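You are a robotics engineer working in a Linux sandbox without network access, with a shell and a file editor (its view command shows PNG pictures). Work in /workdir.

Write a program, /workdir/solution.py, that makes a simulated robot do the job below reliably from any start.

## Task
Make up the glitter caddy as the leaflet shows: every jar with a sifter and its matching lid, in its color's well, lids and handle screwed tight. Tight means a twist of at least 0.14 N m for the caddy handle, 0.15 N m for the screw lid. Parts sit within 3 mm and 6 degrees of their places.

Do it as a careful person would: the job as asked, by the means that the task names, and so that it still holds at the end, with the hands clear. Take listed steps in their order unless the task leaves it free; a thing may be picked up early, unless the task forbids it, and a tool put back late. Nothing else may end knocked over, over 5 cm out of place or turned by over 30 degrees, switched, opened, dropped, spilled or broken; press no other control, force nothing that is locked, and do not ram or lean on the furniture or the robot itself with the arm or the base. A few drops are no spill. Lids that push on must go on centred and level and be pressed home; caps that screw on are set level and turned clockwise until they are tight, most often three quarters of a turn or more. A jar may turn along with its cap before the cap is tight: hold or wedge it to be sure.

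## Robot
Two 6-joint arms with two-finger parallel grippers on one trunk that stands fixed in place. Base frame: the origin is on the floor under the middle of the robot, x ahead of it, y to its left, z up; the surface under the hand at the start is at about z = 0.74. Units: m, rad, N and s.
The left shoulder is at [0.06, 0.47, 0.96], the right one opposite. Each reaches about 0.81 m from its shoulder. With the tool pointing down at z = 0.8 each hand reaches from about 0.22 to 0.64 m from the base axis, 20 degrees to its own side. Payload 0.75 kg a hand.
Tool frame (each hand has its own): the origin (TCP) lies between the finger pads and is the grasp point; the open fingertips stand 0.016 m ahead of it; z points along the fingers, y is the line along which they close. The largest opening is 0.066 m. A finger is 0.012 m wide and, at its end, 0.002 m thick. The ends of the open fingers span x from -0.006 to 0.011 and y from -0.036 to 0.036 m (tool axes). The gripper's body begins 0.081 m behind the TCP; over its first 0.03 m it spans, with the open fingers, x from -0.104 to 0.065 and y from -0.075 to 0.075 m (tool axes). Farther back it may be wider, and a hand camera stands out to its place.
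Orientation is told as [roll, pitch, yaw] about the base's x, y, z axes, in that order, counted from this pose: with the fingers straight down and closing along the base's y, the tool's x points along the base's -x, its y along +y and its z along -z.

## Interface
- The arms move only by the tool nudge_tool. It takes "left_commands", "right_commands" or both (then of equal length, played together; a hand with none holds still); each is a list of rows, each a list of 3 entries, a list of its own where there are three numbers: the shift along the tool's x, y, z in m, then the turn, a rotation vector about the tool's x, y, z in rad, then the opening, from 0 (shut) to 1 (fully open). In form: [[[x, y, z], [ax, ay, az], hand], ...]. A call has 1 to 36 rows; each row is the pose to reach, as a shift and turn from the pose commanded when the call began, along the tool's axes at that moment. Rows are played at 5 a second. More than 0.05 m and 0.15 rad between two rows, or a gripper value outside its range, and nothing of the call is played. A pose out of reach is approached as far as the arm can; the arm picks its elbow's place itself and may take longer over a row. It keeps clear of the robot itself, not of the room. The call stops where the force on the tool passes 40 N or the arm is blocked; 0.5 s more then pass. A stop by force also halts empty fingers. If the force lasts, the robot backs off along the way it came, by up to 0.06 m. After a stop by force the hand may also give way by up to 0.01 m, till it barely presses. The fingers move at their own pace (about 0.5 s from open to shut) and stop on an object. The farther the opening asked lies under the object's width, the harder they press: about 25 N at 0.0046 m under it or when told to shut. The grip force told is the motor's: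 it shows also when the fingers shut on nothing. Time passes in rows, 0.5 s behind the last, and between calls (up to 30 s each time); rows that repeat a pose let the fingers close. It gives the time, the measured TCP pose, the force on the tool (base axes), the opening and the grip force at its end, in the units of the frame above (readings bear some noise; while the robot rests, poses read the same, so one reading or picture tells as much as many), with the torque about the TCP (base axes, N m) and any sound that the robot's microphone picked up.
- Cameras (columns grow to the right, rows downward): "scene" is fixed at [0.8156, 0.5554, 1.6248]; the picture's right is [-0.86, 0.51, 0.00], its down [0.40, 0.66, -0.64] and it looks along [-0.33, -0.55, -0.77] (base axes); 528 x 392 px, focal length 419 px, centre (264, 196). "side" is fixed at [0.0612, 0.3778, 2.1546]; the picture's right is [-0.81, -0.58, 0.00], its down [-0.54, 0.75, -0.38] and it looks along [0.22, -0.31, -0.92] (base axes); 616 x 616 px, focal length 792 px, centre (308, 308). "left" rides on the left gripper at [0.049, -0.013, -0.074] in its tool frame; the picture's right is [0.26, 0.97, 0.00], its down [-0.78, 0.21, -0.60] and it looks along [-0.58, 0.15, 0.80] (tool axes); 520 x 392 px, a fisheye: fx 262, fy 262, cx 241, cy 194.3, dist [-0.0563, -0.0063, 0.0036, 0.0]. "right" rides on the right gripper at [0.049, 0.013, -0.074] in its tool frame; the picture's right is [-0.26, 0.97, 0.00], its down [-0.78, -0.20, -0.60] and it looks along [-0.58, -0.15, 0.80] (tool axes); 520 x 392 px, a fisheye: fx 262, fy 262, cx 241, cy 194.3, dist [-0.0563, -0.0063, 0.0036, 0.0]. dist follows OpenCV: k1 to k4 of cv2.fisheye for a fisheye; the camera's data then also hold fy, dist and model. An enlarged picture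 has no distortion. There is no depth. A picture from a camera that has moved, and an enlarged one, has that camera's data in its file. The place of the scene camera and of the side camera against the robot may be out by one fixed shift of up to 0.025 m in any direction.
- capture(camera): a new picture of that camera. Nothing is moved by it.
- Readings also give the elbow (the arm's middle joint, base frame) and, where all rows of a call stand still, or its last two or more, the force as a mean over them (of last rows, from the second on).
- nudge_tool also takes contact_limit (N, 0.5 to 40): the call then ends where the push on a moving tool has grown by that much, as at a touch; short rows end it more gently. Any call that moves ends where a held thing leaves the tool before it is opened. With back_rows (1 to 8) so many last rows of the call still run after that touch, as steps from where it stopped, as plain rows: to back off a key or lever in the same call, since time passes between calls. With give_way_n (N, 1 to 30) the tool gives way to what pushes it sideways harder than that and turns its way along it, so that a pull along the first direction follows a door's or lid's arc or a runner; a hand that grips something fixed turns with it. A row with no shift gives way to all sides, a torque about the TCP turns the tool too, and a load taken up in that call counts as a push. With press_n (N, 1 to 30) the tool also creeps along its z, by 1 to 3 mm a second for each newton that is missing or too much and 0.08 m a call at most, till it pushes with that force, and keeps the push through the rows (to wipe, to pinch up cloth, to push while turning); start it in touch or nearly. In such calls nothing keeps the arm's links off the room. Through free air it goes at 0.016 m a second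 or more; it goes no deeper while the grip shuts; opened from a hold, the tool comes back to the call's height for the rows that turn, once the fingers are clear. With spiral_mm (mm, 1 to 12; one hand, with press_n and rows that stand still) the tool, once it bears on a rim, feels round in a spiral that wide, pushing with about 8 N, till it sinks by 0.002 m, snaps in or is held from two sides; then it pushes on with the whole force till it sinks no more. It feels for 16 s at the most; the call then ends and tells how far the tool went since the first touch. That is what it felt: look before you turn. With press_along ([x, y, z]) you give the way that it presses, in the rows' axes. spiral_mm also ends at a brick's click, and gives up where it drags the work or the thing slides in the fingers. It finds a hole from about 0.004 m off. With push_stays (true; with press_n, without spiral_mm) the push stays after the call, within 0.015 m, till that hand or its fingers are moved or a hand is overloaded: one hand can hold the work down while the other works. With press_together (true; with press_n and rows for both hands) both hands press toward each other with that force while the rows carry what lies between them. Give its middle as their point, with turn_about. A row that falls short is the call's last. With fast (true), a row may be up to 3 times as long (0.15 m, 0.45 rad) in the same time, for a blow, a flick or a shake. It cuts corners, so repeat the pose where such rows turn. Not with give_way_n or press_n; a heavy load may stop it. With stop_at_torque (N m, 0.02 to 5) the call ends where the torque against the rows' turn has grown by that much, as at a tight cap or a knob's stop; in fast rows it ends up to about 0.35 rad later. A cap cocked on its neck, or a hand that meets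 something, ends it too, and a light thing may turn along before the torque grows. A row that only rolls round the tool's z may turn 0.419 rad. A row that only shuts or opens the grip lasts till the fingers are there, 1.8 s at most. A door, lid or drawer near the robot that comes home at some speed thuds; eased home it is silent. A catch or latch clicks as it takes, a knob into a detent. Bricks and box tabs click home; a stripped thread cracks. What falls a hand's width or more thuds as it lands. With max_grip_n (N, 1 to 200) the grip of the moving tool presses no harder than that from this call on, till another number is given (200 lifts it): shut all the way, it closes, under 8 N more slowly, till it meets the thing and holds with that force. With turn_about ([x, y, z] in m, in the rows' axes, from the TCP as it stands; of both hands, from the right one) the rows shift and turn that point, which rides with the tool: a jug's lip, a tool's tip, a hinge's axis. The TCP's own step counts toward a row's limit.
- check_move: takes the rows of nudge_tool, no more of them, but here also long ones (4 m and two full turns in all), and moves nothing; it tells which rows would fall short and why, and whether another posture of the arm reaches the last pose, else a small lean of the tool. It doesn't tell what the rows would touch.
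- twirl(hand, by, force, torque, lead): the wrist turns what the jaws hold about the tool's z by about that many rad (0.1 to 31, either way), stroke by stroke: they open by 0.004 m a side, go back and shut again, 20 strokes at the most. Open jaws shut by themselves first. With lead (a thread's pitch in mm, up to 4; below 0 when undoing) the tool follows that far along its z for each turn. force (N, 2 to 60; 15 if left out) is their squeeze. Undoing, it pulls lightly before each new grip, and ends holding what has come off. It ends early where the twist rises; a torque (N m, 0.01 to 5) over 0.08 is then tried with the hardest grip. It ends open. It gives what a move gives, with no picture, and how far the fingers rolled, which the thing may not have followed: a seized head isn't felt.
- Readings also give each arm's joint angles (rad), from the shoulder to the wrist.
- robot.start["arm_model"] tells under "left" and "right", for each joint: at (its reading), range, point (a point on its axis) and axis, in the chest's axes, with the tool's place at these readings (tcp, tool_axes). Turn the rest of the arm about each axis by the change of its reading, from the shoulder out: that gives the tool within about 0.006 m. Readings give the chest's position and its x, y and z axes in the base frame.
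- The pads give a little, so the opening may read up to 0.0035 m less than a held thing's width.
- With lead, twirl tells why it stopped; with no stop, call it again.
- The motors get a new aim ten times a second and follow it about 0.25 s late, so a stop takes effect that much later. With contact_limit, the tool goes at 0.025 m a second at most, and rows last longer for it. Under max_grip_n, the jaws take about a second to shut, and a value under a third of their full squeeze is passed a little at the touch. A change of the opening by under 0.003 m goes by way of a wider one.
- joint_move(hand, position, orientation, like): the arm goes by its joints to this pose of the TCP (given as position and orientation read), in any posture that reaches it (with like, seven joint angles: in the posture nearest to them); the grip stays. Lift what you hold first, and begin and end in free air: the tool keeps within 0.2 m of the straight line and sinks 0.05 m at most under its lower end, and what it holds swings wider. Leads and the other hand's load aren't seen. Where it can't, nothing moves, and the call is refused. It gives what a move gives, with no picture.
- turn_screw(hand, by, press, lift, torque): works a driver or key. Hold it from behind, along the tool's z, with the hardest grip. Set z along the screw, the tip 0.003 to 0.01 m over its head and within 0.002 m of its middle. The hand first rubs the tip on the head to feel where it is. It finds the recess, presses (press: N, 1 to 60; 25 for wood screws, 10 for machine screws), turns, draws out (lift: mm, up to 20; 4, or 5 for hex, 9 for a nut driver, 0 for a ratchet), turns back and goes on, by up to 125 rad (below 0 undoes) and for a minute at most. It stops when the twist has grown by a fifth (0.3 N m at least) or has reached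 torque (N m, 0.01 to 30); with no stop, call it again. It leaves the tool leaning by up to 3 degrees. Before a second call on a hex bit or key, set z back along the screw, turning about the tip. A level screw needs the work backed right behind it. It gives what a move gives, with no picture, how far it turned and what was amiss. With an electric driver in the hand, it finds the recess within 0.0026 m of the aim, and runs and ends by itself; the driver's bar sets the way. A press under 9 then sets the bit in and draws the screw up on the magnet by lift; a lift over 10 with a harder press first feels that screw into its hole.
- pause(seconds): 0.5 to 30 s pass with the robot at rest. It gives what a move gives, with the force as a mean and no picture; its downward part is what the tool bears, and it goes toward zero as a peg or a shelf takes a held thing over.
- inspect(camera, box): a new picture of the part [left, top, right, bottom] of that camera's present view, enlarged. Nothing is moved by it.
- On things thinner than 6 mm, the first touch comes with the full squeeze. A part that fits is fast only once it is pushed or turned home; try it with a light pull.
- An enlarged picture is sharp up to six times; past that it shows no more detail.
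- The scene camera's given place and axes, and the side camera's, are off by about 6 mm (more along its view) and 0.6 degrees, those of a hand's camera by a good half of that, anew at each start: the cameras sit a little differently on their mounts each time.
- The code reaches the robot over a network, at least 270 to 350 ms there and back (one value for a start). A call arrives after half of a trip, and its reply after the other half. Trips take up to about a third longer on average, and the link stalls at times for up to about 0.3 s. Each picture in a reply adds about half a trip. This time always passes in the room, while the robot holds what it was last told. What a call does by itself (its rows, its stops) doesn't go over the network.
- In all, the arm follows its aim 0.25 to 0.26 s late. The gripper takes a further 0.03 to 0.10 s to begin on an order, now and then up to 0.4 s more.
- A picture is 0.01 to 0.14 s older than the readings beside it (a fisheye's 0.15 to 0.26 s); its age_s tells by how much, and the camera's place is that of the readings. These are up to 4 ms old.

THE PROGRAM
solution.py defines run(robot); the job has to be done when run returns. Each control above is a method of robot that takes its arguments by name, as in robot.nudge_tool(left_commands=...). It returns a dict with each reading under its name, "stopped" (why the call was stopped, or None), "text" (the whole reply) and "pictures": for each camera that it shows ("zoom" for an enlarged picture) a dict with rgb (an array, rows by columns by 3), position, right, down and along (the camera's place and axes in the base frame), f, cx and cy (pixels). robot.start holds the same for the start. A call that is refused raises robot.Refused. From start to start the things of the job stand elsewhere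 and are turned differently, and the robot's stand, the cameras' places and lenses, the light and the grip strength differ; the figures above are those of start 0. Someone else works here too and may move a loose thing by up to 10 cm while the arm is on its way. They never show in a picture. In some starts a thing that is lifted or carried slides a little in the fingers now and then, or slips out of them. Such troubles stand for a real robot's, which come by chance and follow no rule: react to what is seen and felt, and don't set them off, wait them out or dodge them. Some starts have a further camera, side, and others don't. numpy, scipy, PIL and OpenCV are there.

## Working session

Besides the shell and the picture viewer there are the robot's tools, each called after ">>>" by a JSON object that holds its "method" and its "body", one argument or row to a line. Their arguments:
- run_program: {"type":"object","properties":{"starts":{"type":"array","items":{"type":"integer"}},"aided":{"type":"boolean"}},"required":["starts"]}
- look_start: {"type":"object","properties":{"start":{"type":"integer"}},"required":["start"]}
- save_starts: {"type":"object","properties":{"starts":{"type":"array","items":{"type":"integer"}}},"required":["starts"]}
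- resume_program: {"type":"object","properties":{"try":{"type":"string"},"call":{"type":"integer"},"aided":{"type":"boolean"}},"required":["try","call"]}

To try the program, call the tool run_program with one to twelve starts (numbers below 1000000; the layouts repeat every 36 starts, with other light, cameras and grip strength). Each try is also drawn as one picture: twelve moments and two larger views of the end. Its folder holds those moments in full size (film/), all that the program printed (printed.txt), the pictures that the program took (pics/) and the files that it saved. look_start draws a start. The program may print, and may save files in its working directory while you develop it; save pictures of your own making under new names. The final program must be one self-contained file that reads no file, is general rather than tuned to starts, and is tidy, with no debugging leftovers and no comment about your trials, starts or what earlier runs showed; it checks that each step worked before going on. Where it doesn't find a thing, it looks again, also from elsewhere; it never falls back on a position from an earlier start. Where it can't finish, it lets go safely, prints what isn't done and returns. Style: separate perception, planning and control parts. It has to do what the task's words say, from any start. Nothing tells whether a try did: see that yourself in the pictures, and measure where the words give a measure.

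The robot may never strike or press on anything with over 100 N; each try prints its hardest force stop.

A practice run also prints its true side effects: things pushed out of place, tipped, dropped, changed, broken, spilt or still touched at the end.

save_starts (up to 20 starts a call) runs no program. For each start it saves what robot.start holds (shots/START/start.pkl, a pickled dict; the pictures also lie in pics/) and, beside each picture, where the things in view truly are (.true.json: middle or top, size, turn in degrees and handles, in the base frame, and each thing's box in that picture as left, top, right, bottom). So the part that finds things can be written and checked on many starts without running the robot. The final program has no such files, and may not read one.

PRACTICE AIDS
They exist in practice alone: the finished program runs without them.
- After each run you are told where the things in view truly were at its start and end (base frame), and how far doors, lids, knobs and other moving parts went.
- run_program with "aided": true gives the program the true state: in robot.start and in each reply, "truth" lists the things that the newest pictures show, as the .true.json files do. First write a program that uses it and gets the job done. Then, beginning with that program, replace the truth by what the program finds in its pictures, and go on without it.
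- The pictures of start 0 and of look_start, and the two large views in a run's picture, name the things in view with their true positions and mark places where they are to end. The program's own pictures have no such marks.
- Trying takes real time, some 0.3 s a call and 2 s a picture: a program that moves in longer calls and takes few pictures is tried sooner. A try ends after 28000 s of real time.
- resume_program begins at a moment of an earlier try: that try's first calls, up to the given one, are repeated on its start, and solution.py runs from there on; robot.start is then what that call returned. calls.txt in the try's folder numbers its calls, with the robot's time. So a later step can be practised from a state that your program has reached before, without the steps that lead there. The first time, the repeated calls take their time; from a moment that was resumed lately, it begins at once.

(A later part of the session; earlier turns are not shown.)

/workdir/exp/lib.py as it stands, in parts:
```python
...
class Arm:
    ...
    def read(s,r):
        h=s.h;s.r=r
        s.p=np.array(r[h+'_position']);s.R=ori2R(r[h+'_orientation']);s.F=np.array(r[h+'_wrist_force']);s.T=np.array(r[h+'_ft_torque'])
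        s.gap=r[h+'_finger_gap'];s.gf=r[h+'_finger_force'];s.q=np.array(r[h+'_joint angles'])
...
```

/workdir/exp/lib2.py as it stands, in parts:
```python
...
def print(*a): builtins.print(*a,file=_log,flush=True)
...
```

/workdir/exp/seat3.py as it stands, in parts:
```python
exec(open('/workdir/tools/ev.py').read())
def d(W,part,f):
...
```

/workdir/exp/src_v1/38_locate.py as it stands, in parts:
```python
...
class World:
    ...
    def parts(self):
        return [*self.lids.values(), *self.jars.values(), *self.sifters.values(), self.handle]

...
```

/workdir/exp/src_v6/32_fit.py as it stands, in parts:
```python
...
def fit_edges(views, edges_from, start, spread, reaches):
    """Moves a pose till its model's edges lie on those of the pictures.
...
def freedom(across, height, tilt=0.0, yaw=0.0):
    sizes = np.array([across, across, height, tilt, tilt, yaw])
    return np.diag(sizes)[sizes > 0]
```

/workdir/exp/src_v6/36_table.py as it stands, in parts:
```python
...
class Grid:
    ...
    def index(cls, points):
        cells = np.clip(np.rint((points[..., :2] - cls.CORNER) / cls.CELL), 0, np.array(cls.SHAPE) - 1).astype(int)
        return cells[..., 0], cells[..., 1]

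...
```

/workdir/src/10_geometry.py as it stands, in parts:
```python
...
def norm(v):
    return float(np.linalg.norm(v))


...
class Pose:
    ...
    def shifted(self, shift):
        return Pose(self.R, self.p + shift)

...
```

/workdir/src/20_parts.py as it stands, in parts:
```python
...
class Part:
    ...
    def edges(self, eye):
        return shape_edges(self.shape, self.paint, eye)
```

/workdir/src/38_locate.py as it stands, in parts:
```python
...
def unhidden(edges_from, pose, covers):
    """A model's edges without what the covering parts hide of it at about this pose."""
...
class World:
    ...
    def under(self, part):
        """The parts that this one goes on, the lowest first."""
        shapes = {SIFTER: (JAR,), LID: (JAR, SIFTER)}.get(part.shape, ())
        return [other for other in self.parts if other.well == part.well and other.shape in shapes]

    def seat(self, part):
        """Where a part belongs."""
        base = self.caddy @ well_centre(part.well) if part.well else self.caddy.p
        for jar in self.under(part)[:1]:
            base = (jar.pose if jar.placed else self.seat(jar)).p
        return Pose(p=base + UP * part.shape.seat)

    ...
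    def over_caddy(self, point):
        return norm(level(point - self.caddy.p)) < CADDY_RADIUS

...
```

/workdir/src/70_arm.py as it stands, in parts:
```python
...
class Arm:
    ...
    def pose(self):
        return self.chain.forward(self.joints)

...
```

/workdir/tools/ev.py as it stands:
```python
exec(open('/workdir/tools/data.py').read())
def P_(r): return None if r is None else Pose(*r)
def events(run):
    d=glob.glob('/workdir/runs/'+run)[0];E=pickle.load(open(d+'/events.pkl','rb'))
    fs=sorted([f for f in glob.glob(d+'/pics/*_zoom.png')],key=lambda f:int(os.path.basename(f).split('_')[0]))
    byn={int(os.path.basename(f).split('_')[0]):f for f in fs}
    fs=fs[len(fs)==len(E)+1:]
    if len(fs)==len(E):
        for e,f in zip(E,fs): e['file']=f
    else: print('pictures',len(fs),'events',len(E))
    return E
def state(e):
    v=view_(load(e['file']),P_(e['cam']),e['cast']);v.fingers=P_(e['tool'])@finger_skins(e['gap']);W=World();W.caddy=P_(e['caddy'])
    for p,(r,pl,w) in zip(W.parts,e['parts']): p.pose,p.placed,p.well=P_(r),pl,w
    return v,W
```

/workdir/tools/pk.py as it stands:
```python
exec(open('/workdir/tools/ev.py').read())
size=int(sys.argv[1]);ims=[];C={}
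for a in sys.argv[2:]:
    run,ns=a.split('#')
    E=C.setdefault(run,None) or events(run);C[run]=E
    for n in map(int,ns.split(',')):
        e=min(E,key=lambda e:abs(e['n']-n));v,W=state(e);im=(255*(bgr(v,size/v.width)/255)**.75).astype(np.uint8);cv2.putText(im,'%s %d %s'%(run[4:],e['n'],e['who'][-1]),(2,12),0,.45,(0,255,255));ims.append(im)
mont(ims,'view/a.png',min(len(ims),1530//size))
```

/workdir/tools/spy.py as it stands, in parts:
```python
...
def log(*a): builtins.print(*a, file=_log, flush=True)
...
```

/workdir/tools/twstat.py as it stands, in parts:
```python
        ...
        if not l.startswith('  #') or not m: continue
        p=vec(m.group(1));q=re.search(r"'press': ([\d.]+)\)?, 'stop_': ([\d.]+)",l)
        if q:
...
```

```bash
cd /workdir && awk '/PICK t834/,/SETBACK #525/' runs/050_start757/log.txt | cut -c1-150 | sed 's/nudge r//;s/  */ /g'; python tools/pk.py 380 "050_start757#447,457,459,474,500,502,516,518"
```

```text
PICK t834 pink lid for the pink well [ 552.2 -490.4 756.3] ax[ -0.1 -16.2] right cost 0.1/0.1 slant 0 gap 64 seat
 #454 6 t837 [ 531.9 -501.5 830.3] q6 0.22 F [-8 2 1] Tz -0.01 gap 66.0/0 
 #455 zoom ['pick', 'spot']
 spot sup 0.74 vis 0.98 [ 553. -490.6 755.9] ax[ 0. -16.8] 
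 #456 4 t839 [ 550.5 -504.7 800.4] q6 0.21 F [-8 2 3] Tz 0.08 gap 66.0/0 
 #457 4 t841 [ 552.7 -496.4 775.3] q6 0.19 F [ 0 -1 3] Tz 0.12 gap 66.0/0 
 lined [-0.4 -2.3 8. ]
 #458 4 t842 [ 553.7 -493.6 768.1] q6 0.18 F [2 0 3] Tz 0.08 gap 66.0/0 
 #459 2 t844 [ 553.6 -493.1 765.7] q6 0.19 F [ 4 -1 1] Tz 0.05 gap 44.4/29 
 #460 6 t846 [ 550.3 -492.4 820.5] q6 0.23 F [ 1 0 -5] Tz -0.04 gap 44.4/28 
 #461 zoom ['pick', 'check_hold']
 hold sup 0.88 vis 0.71 grip pt [1.3 0.2 6.8] ax [ 0.5 -0.5] [ 549.3 -489. 812.3] ax[ 0.8 -17.4] 
 #462 18 t851 [ 543.7 -295.9 937.7] q6 -1.12 F [-11 -4 -2] Tz -0.03 gap 44.4/29 
 #463 17 t855 [ 474.2 -125. 856.6] q6 -2.42 F [2 2 3] Tz -0.04 gap 44.4/29 
 #464 zoom ['insert', '_bring_over']
 hold sup 0.85 vis 0.61 grip pt [1.6 0.1 5.9] ax [ 1.4 -0.8] [ 475.7 -125.3 847.1] ax[-1. 0.4] 
 caddy sup 0.86 vis 0.76 step [ 0.3 -1.1 0. 0.1] 
 centre sifter sup 0.86 vis 0.76 off seat [ 0.7 -0.7 0. ] 
 #465 4 t857 [ 499.6 -135.4 850.4] q6 -2.47 F [-12 -7 0] Tz -0.02 gap 44.4/29 
 #466 2 t859 [ 500. -135.9 848. ] q6 -2.48 F [-12 -8 0] Tz 0.00 gap 44.4/29 
 #467 3 t860 [ 502.4 -134.6 846.6] q6 -2.48 F [1 0 3] Tz 0.02 gap 44.4/29 
 #468 2 t861 [ 502. -134.8 844.8] q6 -2.48 F [3 2 3] Tz 0.01 gap 44.4/29 
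 #469 2 t862 [ 500.8 -135. 843.1] q6 -2.48 F [3 2 2] Tz 0.01 gap 44.4/29 
 lined [-0.4 -0.2 2.4]
 #470 5 t864 [ 501.1 -134.4 835. ] q6 -2.48 F [2 2 4] Tz 0.03 gap 44.4/30 
 #471 5 t866 [ 502.4 -133. 829.2] q6 -2.47 F [0 1 9] Tz 0.06 gap 44.4/29 
 #472 5 t868 [ 499.6 -135.9 845.8] q6 -2.48 F [ 3 2 -4] Tz -0.01 gap 44.4/29 
 #473 6 t870 [ 474.8 -125.1 856. ] q6 -2.44 F [3 2 3] Tz 0.01 gap 44.4/28 
 #474 zoom ['insert', '_bring_over']
 hold sup 0.90 vis 0.53 grip pt [1.7 0.1 4.7] ax [ 5. -0.8] [ 476.8 -125.1 849. ] ax[-3.8 -0.1] 
SETBACK #474 the lid for the pink well sits badly in the fingers sup 0.90 vis 0.53
STEP #474 _recover lid for the pink well
 #475 5 t872 [ 473.8 -126. 871.2] q6 -2.43 F [ 1 1 -5] Tz -0.05 gap 44.4/29 
 #476 zoom ['clear', 'check_hold']
 hold sup 0.93 vis 0.71 grip pt [1.6 0.2 5.5] ax [ 3.4 -0.9] [ 475.5 -126.1 863.7] ax[-1.6 0.6] 
 #477 9 t876 [ 526.5 -254.8 812.3] q6 -2.46 F [2 0 3] Tz 0.04 gap 44.4/29 
 #478 zoom ['put_down', '_bring_over']
 hold sup 0.89 vis 0.46 grip pt [1.1 0.2 6.4] ax [ 1.8 -0.2] [ 527.3 -255.2 803.7] ax[ 1.1 -1.1] 
 #479 5 t878 [ 543.7 -266.4 779.2] q6 -2.47 F [-7 -3 2] Tz -0.05 gap 44.4/28 
 #480 5 t880 [ 546. -266.6 767.3] q6 -2.47 F [-3 -1 4] Tz -0.01 gap 44.4/29 
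 #481 2 t881 [ 547. -266.6 767.2] q6 -2.47 F [2 1 3] Tz -0.03 gap 56.4/0 
 #482 6 t883 [ 544.2 -267.9 822.3] q6 -2.47 F [ 0 1 -6] Tz 0.03 gap 56.4/0 
 #483 zoom ['put_down', 'spot']
 spot sup 0.77 vis 0.65 [ 547.7 -267.3 759.9] ax[-1. 0.4] 
 #484 16 t888 [ 447.2 -145.7 946.8] q6 -0.25 F [ 1 1 -3] Tz 0.00 gap 66.0/0 
 #485 4 t889 [ 434.2 -133.4 955.1] q6 0.04 F [ 4 4 -2] Tz 0.04 gap 66.0/0 
 #486 zoom ['find_caddy_again', 'look']
 caddy sup 0.84 vis 0.99 step [ 0.2 0.8 0. -0.1] 
 #487 9 t893 [ 463.2 -205.6 936.1] q6 -1.05 F [10 5 0] Tz 0.05 gap 66.0/0 
 #488 zoom ['_views_round', 'look']
 #489 9 t896 [ 464.3 -127.6 954.7] q6 0.04 F [-11 -9 -3] Tz 0.00 gap 66.0/0 
 #490 zoom ['_views_round', 'look']
 #491 9 t899 [ 397.4 -110. 935.4] q6 1.12 F [8 9 0] Tz -0.07 gap 66.0/0 
 #492 zoom ['_views_round', 'look']
ROUND pink lid [ 547.7 -267.3 759.9] ax[-1. 0.4] 
STEP #492 transfer lid for the pink well
PICK t899 pink lid for the pink well [ 547.7 -267.3 759.9] ax[-1. 0.4] right cost 0.0/0.0 slant 0 gap 64 seat
 #493 13 t903 [ 537.5 -284.9 836.6] q6 -0.63 F [2 0 4] Tz -0.01 gap 66.0/0 
 #494 zoom ['pick', 'spot']
 spot sup 0.76 vis 0.75 [ 547.1 -266.7 759.2] ax[-0.3 0.7] 
 #495 4 t905 [ 546. -269. 805.6] q6 -0.61 F [-10 -5 0] Tz 0.07 gap 66.0/0 
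 #496 4 t907 [ 546.7 -265.9 779.9] q6 -0.60 F [ 0 -1 2] Tz 0.06 gap 66.0/0 
 lined [-0.3 0.6 8.7]
 #497 4 t909 [ 547. -266.1 771.2] q6 -0.60 F [1 1 3] Tz 0.02 gap 66.0/0 
 #498 2 t910 [ 547.4 -266.8 770.1] q6 -0.60 F [4 2 5] Tz 0.04 gap 43.2/29 
 #499 6 t912 [ 545. -267.9 825.2] q6 -0.60 F [ 0 0 -3] Tz 0.02 gap 43.2/29 
 #500 zoom ['pick', 'check_hold']
 hold sup 0.96 vis 0.51 grip pt [-0.3 0.2 9.9] ax [-0.9 -0.2] [ 545. -267.5 813.3] ax[-0. 0.1] 
 #501 17 t917 [ 476.9 -133.1 898.3] q6 -2.32 F [-8 -6 0] Tz 0.02 gap 43.2/29 
 #502 4 t919 [ 474.1 -124.2 859.8] q6 -2.41 F [1 1 3] Tz 0.00 gap 43.2/30 
 #503 zoom ['insert', '_bring_over']
 hold sup 0.85 vis 0.65 grip pt [0.4 0.1 8.8] ax [-0.9 -0.3] [ 475.1 -124.5 848.4] ax[-0.2 -0.2] 
 caddy sup 0.85 vis 0.74 step [ 0.1 -0.8 0. 0.1] 
 centre sifter sup 0.85 vis 0.74 off seat [ 0.1 -1.1 0. ] 
 #504 4 t921 [ 500.2 -135.7 853.9] q6 -2.46 F [-10 -8 0] Tz -0.06 gap 43.2/29 
 #505 2 t922 [ 504.3 -133.7 852. ] q6 -2.46 F [2 1 2] Tz -0.02 gap 43.2/28 
 #506 3 t924 [ 502.6 -135.2 850.5] q6 -2.46 F [1 0 1] Tz -0.02 gap 43.2/29 
 #507 3 t925 [ 501.3 -135.9 846.2] q6 -2.45 F [-1 0 1] Tz 0.01 gap 43.2/29 
 #508 2 t926 [ 500.9 -135.9 845.2] q6 -2.46 F [-7 -6 0] Tz 0.01 gap 43.2/29 
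 #509 2 t928 [ 501.3 -136.3 843.9] q6 -2.46 F [-8 -6 2] Tz -0.01 gap 43.2/29 
 #510 2 t929 [ 502.6 -134.6 843.9] q6 -2.46 F [-8 -6 1] Tz 0.03 gap 43.2/28 
 #511 2 t930 [ 502.5 -134.6 843.2] q6 -2.46 F [1 0 0] Tz 0.01 gap 43.2/29 
 lined [ 0.6 0.5 -0.3]
 #512 5 t932 [ 500.3 -135.8 834.6] q6 -2.45 F [-7 -6 1] Tz 0.03 gap 43.2/29 
 #513 5 t934 [ 503.6 -132.5 831.3] q6 -2.46 F [2 2 8] Tz 0.03 gap 43.2/29 
 #514 5 t935 [ 500.4 -136.7 847.6] q6 -2.46 F [ 3 2 -6] Tz -0.03 gap 43.2/29 
 #515 6 t938 [ 472.5 -125.7 856.8] q6 -2.41 F [-1 -2 2] Tz -0.04 gap 43.2/29 
 #516 zoom ['insert', '_bring_over']
 hold sup 0.83 vis 0.66 grip pt [0.2 0.2 8.5] ax [ 1.9 -0.4] [ 473.2 -126.1 846.2] ax[-2.8 0.6] 
 caddy sup 0.85 vis 0.72 step [-0.8 -0.9 0. -0.7] 
SETBACK #516 the sifter for the pink well isn't where it was sup 0.85 vis 0.72
STEP #516 _recover lid for the pink well
 #517 4 t940 [ 471.6 -127.2 871.4] q6 -2.41 F [ 1 2 -5] Tz -0.02 gap 43.2/29 
 #518 zoom ['clear', 'check_hold']
 hold sup 0.85 vis 0.71 grip pt [0.1 0.2 9.5] ax [-0.6 -0.7] [ 471.7 -127.7 860.2] ax[0.3 1.2] 
 #519 9 t943 [ 523.7 -254.3 819.7] q6 -2.41 F [1 0 9] Tz -0.03 gap 43.2/29 
 #520 zoom ['put_down', '_bring_over']
 hold sup 0.88 vis 0.61 grip pt [0.2 0.3 8.8] ax [ 0.1 -0.8] [ 524.5 -254.7 808.7] ax[-1.1 0.2] 
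 #521 5 t946 [ 563.5 -270.2 808.1] q6 -2.45 F [ 0 -2 20] Tz -0.04 gap 43.2/28 
 #522 9 t949 [ 549.5 -267.6 771.6] q6 -2.47 F [ 2 -2 8] Tz 0.03 gap 43.2/29 
 #523 2 t950 [ 541.3 -260.9 764.3] q6 -2.48 F [0 0 2] Tz -0.04 gap 56.1/0 
 #524 6 t952 [ 539.1 -262.8 819.5] q6 -2.47 F [ 0 0 -5] Tz -0.05 gap 56.1/0 
 #525 zoom ['put_down', 'spot']
SETBACK #525 the lid for the pink well isn't where it was sup 0.29 vis 0.86
```

View /workdir/view/a.png

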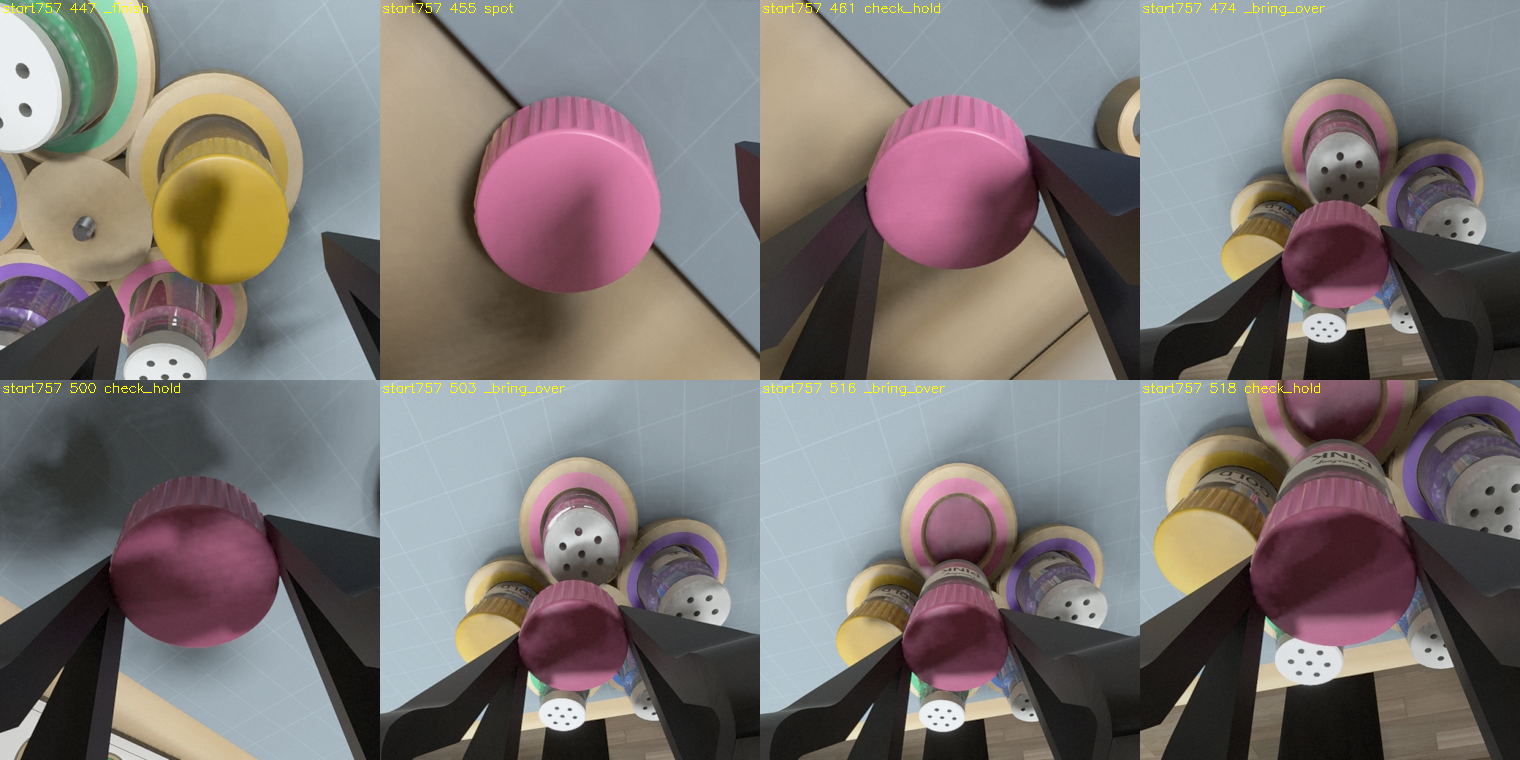

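```bash
cd /workdir && cat > tools/lidstat.py <<'EOF'
import re,glob,sys,numpy as np
np.set_printoptions(precision=1,suppress=True,linewidth=200)
num=lambda s:np.array(list(map(float,re.findall(r'-?\d+\.?\d*',s))))
ok=[]
for f in sorted(g for p in sys.argv[2:] for g in glob.glob('/workdir/runs/%s_*/log.txt'%p)):
    L=open(f).read().split('\n');kind=None
    for i,l in enumerate(L):
        if l.startswith('PICK'): kind=l.split()[3];col=l.split()[2]
        if l.startswith(' hold'): g=num(l[l.index('grip pt'):l.index(' ax ')]);ax=num(l[l.index(' ax '):])[:2]
        if l.startswith(' centre') and kind==sys.argv[1]:
            j=next(k for k in range(i,len(L)) if L[k].startswith((' lined','SETB')))
            if L[j].startswith('SETB'): continue
            pos=lambda s:num(s[s.index('['):s.index(']')])
            home=pos(L[j-1])-num(L[j]);home[2]-=22 if kind=='lid' else 6.6
            r=home[:2]-[60,-470];r/=np.linalg.norm(r);M=np.array([[*r,0],[-r[1],r[0],0],[0,0,1]])
            rows=[]
            k=j+1
            while 'nudge' in L[k] and len(rows)<3: rows.append(M@(pos(L[k])-home));k+=1
            good=L[k].startswith(' inserted')
            if good: ok.append(np.r_[rows[0],rows[-1]])
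            else: print(f[14:-8],L[j+1].split()[0],col,'reach %.0f'%np.linalg.norm(home[:2]-[60,-470]),'sifter off',(M@num(l[l.index('off seat'):])[:3])[:2],'ax',ax,*rows)
ok=np.array(ok);print(len(ok),ok.mean(0),ok.std(0),np.sort(ok[:,-1]))
EOF
python tools/lidstat.py lid 047 048 050
```

```text
047_start365 #562 green reach 500 sifter off [ 0.3 -0.4] ax [0.7 0. ] [ 1.  -0.3 19.8] [-4.  -0.9 25.8] [-17.   19.3  30.9]
047_start380 #505 gold reach 563 sifter off [0.2 0.6] ax [ 0.1 -0.1] [-0.7  0.3 14.9] [-0.3  0.2  8.2] [-3.6 -0.7 26.3]
047_start384 #564 green reach 495 sifter off [-0.2  1.4] ax [ 0.8 -0.3] [-0.9 -0.7 14.9] [1.8 0.9 8.8] [-3.3 -0.2 27. ]
047_start391 #547 purple reach 478 sifter off [0.1 0.8] ax [ 0.  -0.2] [ 1.7 -0.1 19.3] [-1.3  0.3 28. ] [-17.7  17.8  30.5]
047_start392 #457 pink reach 547 sifter off [-0.2 -1.2] ax [ 0.9 -0.1] [-1.4  0.4 14. ] [ 1.9 -0.2 10.2] [-1.4 -0.5 28.6]
048_start723 #555 green reach 513 sifter off [0.6 1.1] ax [-0.7  0.1] [-0.3 -0.9 15.4] [ 1.7 -0.1  9.7] [-2.8 -0.1 26.7]
050_start757 #470 pink reach 554 sifter off [ 0.1 -1. ] ax [ 1.4 -0.8] [ 0.2  0.4 16.3] [ 2.   0.7 10.5] [-1.9  0.1 27.1]
050_start757 #512 pink reach 554 sifter off [-0.6 -0.9] ax [-0.9 -0.3] [-1.7  0.4 13.1] [2.9 1.  9.8] [-2.2 -0.4 26.1]
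050_start758 #388 purple reach 540 sifter off [-0.5  0.4] ax [ 2.9 -0.5] [ 0.6  1.5 14.8] [ 2.3 -1.2 10.2] [-0.5  0.  31.1]
050_start758 #395 purple reach 540 sifter off [-0.8 -1.3] ax [ 1.6 -0.7] [-1.3 -1.7 12.5] [ 2.2  1.3 10. ] [-0.6 -0.3 28. ]
050_start758 #402 purple reach 541 sifter off [-0.8 -1.5] ax [ 1.9 -0.5] [-1.1 -1.3 13.5] [ 1.6  0.6 10.5] [-1.8  0.  28. ]
050_start758 #412 purple reach 541 sifter off [-0.5 -1.5] ax [ 1.5 -0.8] [ 1.   0.7 19.1] [-2.5  0.  27.4] [-21.4  19.9  29.3]
050_start758 #465 green reach 525 sifter off [0.1 1.3] ax [-0.2  0.2] [ 0.8  1.6 17.8] [0.4 0.4 9.2] [-1.7 -0.2 27.9]
050_start765 #373 gold reach 565 sifter off [-0.3 -0.7] ax [0.2 0.1] [ 1.2 -0.3 16. ] [ 1.3 -0.2  8.7] [-1.2  0.1 28.6]
050_start765 #382 gold reach 566 sifter off [ 0.  -0.9] ax [ 1.9 -0. ] [ 0.4 -0.3 14.9] [ 2.4 -0.   9. ] [-1.1  1.7 28. ]
050_start765 #395 gold reach 564 sifter off [-0.4 -0.3] ax [-0.8 -0.1] [ 2.7 -0.4 18.5] [ 3.8  0.1 17.6] [-2.   0.8 25.6]
050_start765 #404 gold reach 566 sifter off [0.2 0.1] ax [ 1.4 -0.3] [-0.3  0.2 14.3] [1.3 0.5 8.1] [-1.7 -0.  27.9]
050_start765 #417 gold reach 563 sifter off [-0.2  0.6] ax [ 0.5 -0.3] [ 2.7 -0.2 17.8] [ 2.3  0.8 10.3] [-1.6 -0.9 26.8]
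050_start765 #521 pink reach 549 sifter off [-0.5  0.5] ax [0.1 0.4] [ 0.4 -0.7 19.3] [-2.   0.7 27.3] [-19.3  15.6  28.3]
050_start765 #573 green reach 510 sifter off [-0.9 -2. ] ax [0.6 0. ] [-2.3  0.1 12.4] [1.  0.1 9.5] [-2.6  0.2 26. ]
81 [ 0.1  0.  15.3  0.1 -0.1  4.3] [0.7 0.5 1.2 0.7 0.5 1. ] [2.6 2.8 2.8 2.9 2.9 3.  3.1 3.2 3.2 3.2 3.2 3.3 3.3 3.3 3.4 3.5 3.5 3.5 3.5 3.5 3.6 3.6 3.6 3.7 3.7 3.8 3.8 3.8 3.8 3.9 4.  4.  4.  4.  4.  4.  4.  4.  4.1 4.1 4.1 4.2 4.2 4.2 4.2 4.3 4.3 4.3 4.3
 4.3 4.4 4.4 4.5 4.5 4.5 4.5 4.5 4.5 4.5 4.6 4.7 4.8 4.8 4.9 4.9 5.  5.2 5.2 5.2 5.3 5.4 5.4 5.8 6.2 6.3 6.4 6.5 6.6 6.9 7.  7. ]
```

```bash
cd /workdir && awk '/PICK t.* pink lid/{c=1} c' runs/050_start762/log.txt | grep "press\|SETB\|PICK\|measure\|caddy" | awk '/PICK t.* pink lid.*seat/{c=1} c' | cut -c1-170 | sed "s/nudge r//;s/  */ /g;s/'press': //;s/'stop_': //" | cut -c1-130 | head -64
```

```text
PICK t1207 pink lid for the pink well [ 509.4 -553.4 752.8] ax[0. 0.] right cost 0.0/0.0 slant 0 gap 64 seat
 caddy sup 0.81 vis 0.52 step [-0.1 1.2 0. -0.1] 
 #630 35 {4.0, 0.12} t1254 [ 363.9 -115.9 822.6] q6 2.26 F [-1 0 6] Tz 0.02 gap 44.5/27 
 measure lid sup 0.73 vis 0.78 [0.4 0.4 1.7] ax[-0.6 0.6] 
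 #639 35 {4.0, 0.12} t1276 [ 364.2 -114.2 820.3] q6 2.19 F [-5 -4 6] Tz 0.02 gap 43.2/27 
 #641 14 {21.0, np.float64(0.19)} t1282 [ 364. -108.9 810.7] q6 2.53 F [-5 -4 22] Tz 0.10 gap 43.2/27 
 measure lid sup 0.85 vis 0.77 [ 0.2 2.4 -0.4] ax[-0.6 0.3] 
 #653 35 {4.0, 0.12} t1317 [ 364. -112.6 820.1] q6 2.25 F [-2 -1 4] Tz 0.05 gap 44.5/28 
 #655 14 {21.0, np.float64(0.18)} t1323 [ 364.7 -108.2 811. ] q6 2.58 F [0 0 4] Tz -0.08 gap 43.2/24 stopped in row 14 (right hand
 measure lid sup 0.86 vis 0.71 [-1. 3.6 -0.1] ax[-0.8 0.1] 
 #669 35 {4.0, 0.12} t1361 [ 364.4 -114. 821. ] q6 2.26 F [-1 -2 5] Tz 0.07 gap 43.5/27 
 #671 14 {21.0, np.float64(0.17)} t1368 [ 364.5 -108.2 810.6] q6 2.60 F [-5 -4 21] Tz 0.12 gap 43.2/26 
 measure lid sup 0.84 vis 0.76 [ 0.8 3.6 -0.7] ax[-1. 0.6] 
 #683 35 {4.0, 0.12} t1403 [ 364.5 -112.4 819.8] q6 2.23 F [-3 -2 6] Tz 0.17 gap 44.5/27 
 #685 14 {21.0, np.float64(0.17)} t1410 [ 364.9 -107.4 810.2] q6 2.57 F [-6 -7 23] Tz 0.17 gap 43.8/25 
 measure lid sup 0.83 vis 0.75 [ 0.2 4.7 -0.8] ax[-0.8 0.2] 
 #698 35 {4.0, 0.12} t1445 [ 363.9 -111.6 820.4] q6 2.26 F [1 1 7] Tz 0.06 gap 43.5/26 
 #700 14 {21.0, np.float64(0.16)} t1452 [ 364.4 -108.3 811.1] q6 2.59 F [-6 -7 21] Tz 0.15 gap 43.2/26 
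 measure lid sup 0.86 vis 0.71 [-1.8 3.8 -0.8] ax[-0.6 -0. ] 
 #712 35 {4.0, 0.12} t1487 [ 363.9 -112.2 819.7] q6 2.25 F [-3 -3 5] Tz 0.04 gap 44.2/27 
 #714 14 {21.0, np.float64(0.16)} t1494 [ 365.5 -106.9 804.4] q6 2.59 F [-6 -7 21] Tz 0.12 gap 42.2/27 
 measure lid sup 0.85 vis 0.76 [ 1.4 4.9 -0.1] ax[-0.6 0.9] 
 #728 35 {4.0, 0.12} t1533 [ 365.1 -110.7 820.2] q6 2.25 F [-3 -5 7] Tz 0.05 gap 44.5/27 
 #730 14 {21.0, np.float64(0.16)} t1540 [ 364.9 -104.6 809.4] q6 2.58 F [-6 -4 21] Tz 0.13 gap 43.2/24 
SETBACK #733 the lid for the pink well didn't get tight sup 0.85 vis 0.76
 #736 zoom ['find_caddy_again', 'look']
 caddy sup 0.84 vis 1.00 step [-1.5 -1.8 0. -1.1] 
 measure lid sup 0.84 vis 0.76 [-0.6 2.8 -0. ] ax[-0.8 0.7] 
 #750 35 {4.0, 0.12} t1586 [ 366.1 -110. 821.2] q6 2.26 F [2 2 8] Tz 0.07 gap 44.2/26 
 #752 14 {21.0, np.float64(0.19)} t1592 [ 366.5 -103. 804.5] q6 2.60 F [-5 -7 21] Tz 0.10 gap 41.9/27 
 measure lid sup 0.84 vis 0.74 [ 0.2 3.3 -0.1] ax[-1. 0.4] 
 #764 35 {4.0, 0.12} t1627 [ 365.6 -109.6 821.2] q6 2.26 F [0 0 7] Tz 0.08 gap 44.2/27 
 #766 14 {21.0, np.float64(0.18)} t1634 [368.4 -99.2 801.2] q6 2.59 F [-3 -2 21] Tz 0.13 gap 39.4/24 
 measure lid sup 0.83 vis 0.76 [-1.5 3.1 -0.1] ax[-1.1 0.5] 
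 #778 35 {4.0, 0.12} t1670 [ 366.3 -110.7 821.3] q6 2.25 F [-2 -2 6] Tz 0.03 gap 43.8/26 
 #780 14 {20.96, np.float64(0.17)} t1676 [ 366.3 -104.6 811.3] q6 2.50 F [0 0 5] Tz -0.05 gap 43.2/24 stopped in row 12 (right han
 measure lid sup 0.84 vis 0.75 [-1. 3.1 -0.4] ax[-1. 0.] 
 #792 35 {4.0, 0.12} t1707 [ 366. -111.9 820.6] q6 2.26 F [-2 -3 6] Tz 0.08 gap 44.2/27 
 #794 14 {21.0, np.float64(0.17)} t1713 [ 365.9 -103.8 805.5] q6 2.47 F [ 0 -1 4] Tz -0.05 gap 42.9/23 stopped in row 11 (right ha
 measure lid sup 0.84 vis 0.78 [ 0.8 3.9 -0.3] ax[-0.5 0.6] 
 #811 35 {4.0, 0.12} t1751 [ 364.3 -108.5 820.1] q6 2.26 F [-1 0 6] Tz 0.02 gap 44.2/27 
 #813 14 {21.0, np.float64(0.16)} t1758 [ 366.6 -102.8 805.2] q6 2.60 F [-7 -8 23] Tz 0.20 gap 42.6/23 
 measure lid sup 0.84 vis 0.73 [-0.3 4.5 -0.7] ax[-0.7 0.4] 
 #825 35 {4.0, 0.12} t1793 [ 366. -110.7 819.9] q6 2.26 F [-2 -2 6] Tz 0.00 gap 44.5/27 
 #827 14 {21.0, np.float64(0.16)} t1798 [ 366.4 -102.2 805.6] q6 2.45 F [1 1 4] Tz -0.11 gap 42.9/22 stopped in row 11 (right hand
 measure lid sup 0.83 vis 0.78 [ 0.9 4.7 -0.8] ax[-0.8 0.4] 
 #839 35 {4.0, 0.12} t1834 [ 367.1 -109.3 819.9] q6 2.26 F [ 0 -1 5] Tz 0.00 gap 43.2/27 
 #841 14 {21.0, np.float64(0.16)} t1840 [ 366.7 -104.8 811.4] q6 2.59 F [-8 -9 22] Tz 0.18 gap 43.2/27 
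SETBACK #844 the lid for the pink well didn't get tight sup 0.83 vis 0.78
 #847 zoom ['find_caddy_again', 'look']
 caddy sup 0.84 vis 1.00 step [-1.2 -1.4 0. -1.1] 
 measure lid sup 0.85 vis 0.76 [-0.3 2.5 -0.3] ax[-1. 0.6] 
 #863 35 {4.0, 0.12} t1891 [ 365.8 -108.7 821.5] q6 2.26 F [-3 -2 6] Tz 0.03 gap 44.2/27 
 #865 14 {21.0, np.float64(0.19)} t1898 [ 367.3 -101.4 809.5] q6 2.59 F [-6 -6 22] Tz 0.12 gap 42.9/24 
 measure lid sup 0.84 vis 0.76 [-0.2 3. -0.3] ax[-0.7 0.3] 
 #877 35 {4.0, 0.12} t1931 [ 366.6 -108.9 820.5] q6 2.26 F [-3 -4 5] Tz 0.04 gap 44.5/27 
 #879 14 {21.0, np.float64(0.18)} t1937 [ 367.9 -103.2 805.9] q6 2.60 F [-3 -4 20] Tz 0.14 gap 43.5/24 
 measure lid sup 0.85 vis 0.81 [ 1. 2.3 -0.7] ax[-0.5 0.6] 
 #891 35 {4.0, 0.12} t1974 [ 367.5 -107.7 820.5] q6 2.24 F [-1 -1 6] Tz 0.12 gap 43.8/27 
 #893 14 {21.0, np.float64(0.17)} t1981 [ 367.5 -101.3 805.1] q6 2.58 F [-5 -4 21] Tz 0.22 gap 42.6/25 
 measure lid sup 0.84 vis 0.79 [0.8 3.1 0.2] ax[-0.9 0.7] 
 #905 35 {4.0, 0.12} t2015 [ 367.6 -108.2 820.9] q6 2.26 F [0 0 6] Tz 0.11 gap 44.5/27 
 #907 14 {21.0, np.float64(0.17)} t2021 [ 368.1 -102.9 811.2] q6 2.59 F [-6 -8 22] Tz 0.17 gap 43.5/24 
 measure lid sup 0.85 vis 0.75 [-1.3 2.6 -0.7] ax[-0.9 0.1] 
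```

```bash
cd /workdir && cat > exp/empty.py <<'EOF'
exec(open('/workdir/tools/ev.py').read())
R=[]
for run in ('050_start757','050_start758','050_start765','047_start380','048_start723'):
    E=events(run)
    for e in E:
        if e['load'] is None or e['load']>4 or e['n']>600: continue
        v,W=state(e);lid=W.parts[e['load']];jar,sif=W.under(lid)
        if not W.over_caddy(lid.pose.p) or not jar.placed: continue
        sp=W.seat(sif);h=lid.pose.shifted(-lid.pose.z*.034)
        a=fit_edges([v],W.edges(sif,sp),sp,freedom(.002,0),(.005,.0035,.002))
        c=fit_edges([v],unhidden(jar.edges,h,[lid]),h,freedom(.001,.001,.02),(.0035,.002))
        R.append((a.support,c.support))
        if a.support<.62 or c.support>.45: print(run,e['n'],lid.paint,e['who'][-1],'sifter %.2f L%.0f hanging %.2f L%.0f'%(a.support,a.length*1e3,c.support,c.length*1e3))
print(len(R),np.percentile(R,[5,50,95],axis=0))
EOF
python exp/empty.py
```

```text
050_start757 516 pink _bring_over sifter 0.22 L92 hanging 0.82 L62
050_start757 518 pink check_hold sifter 0.15 L68 hanging 0.93 L62
050_start765 421 gold check_hold sifter 0.00 L0 hanging 0.28 L57
35 [[0.19 0.05]
 [0.91 0.21]
 [1.01 0.49]]
```

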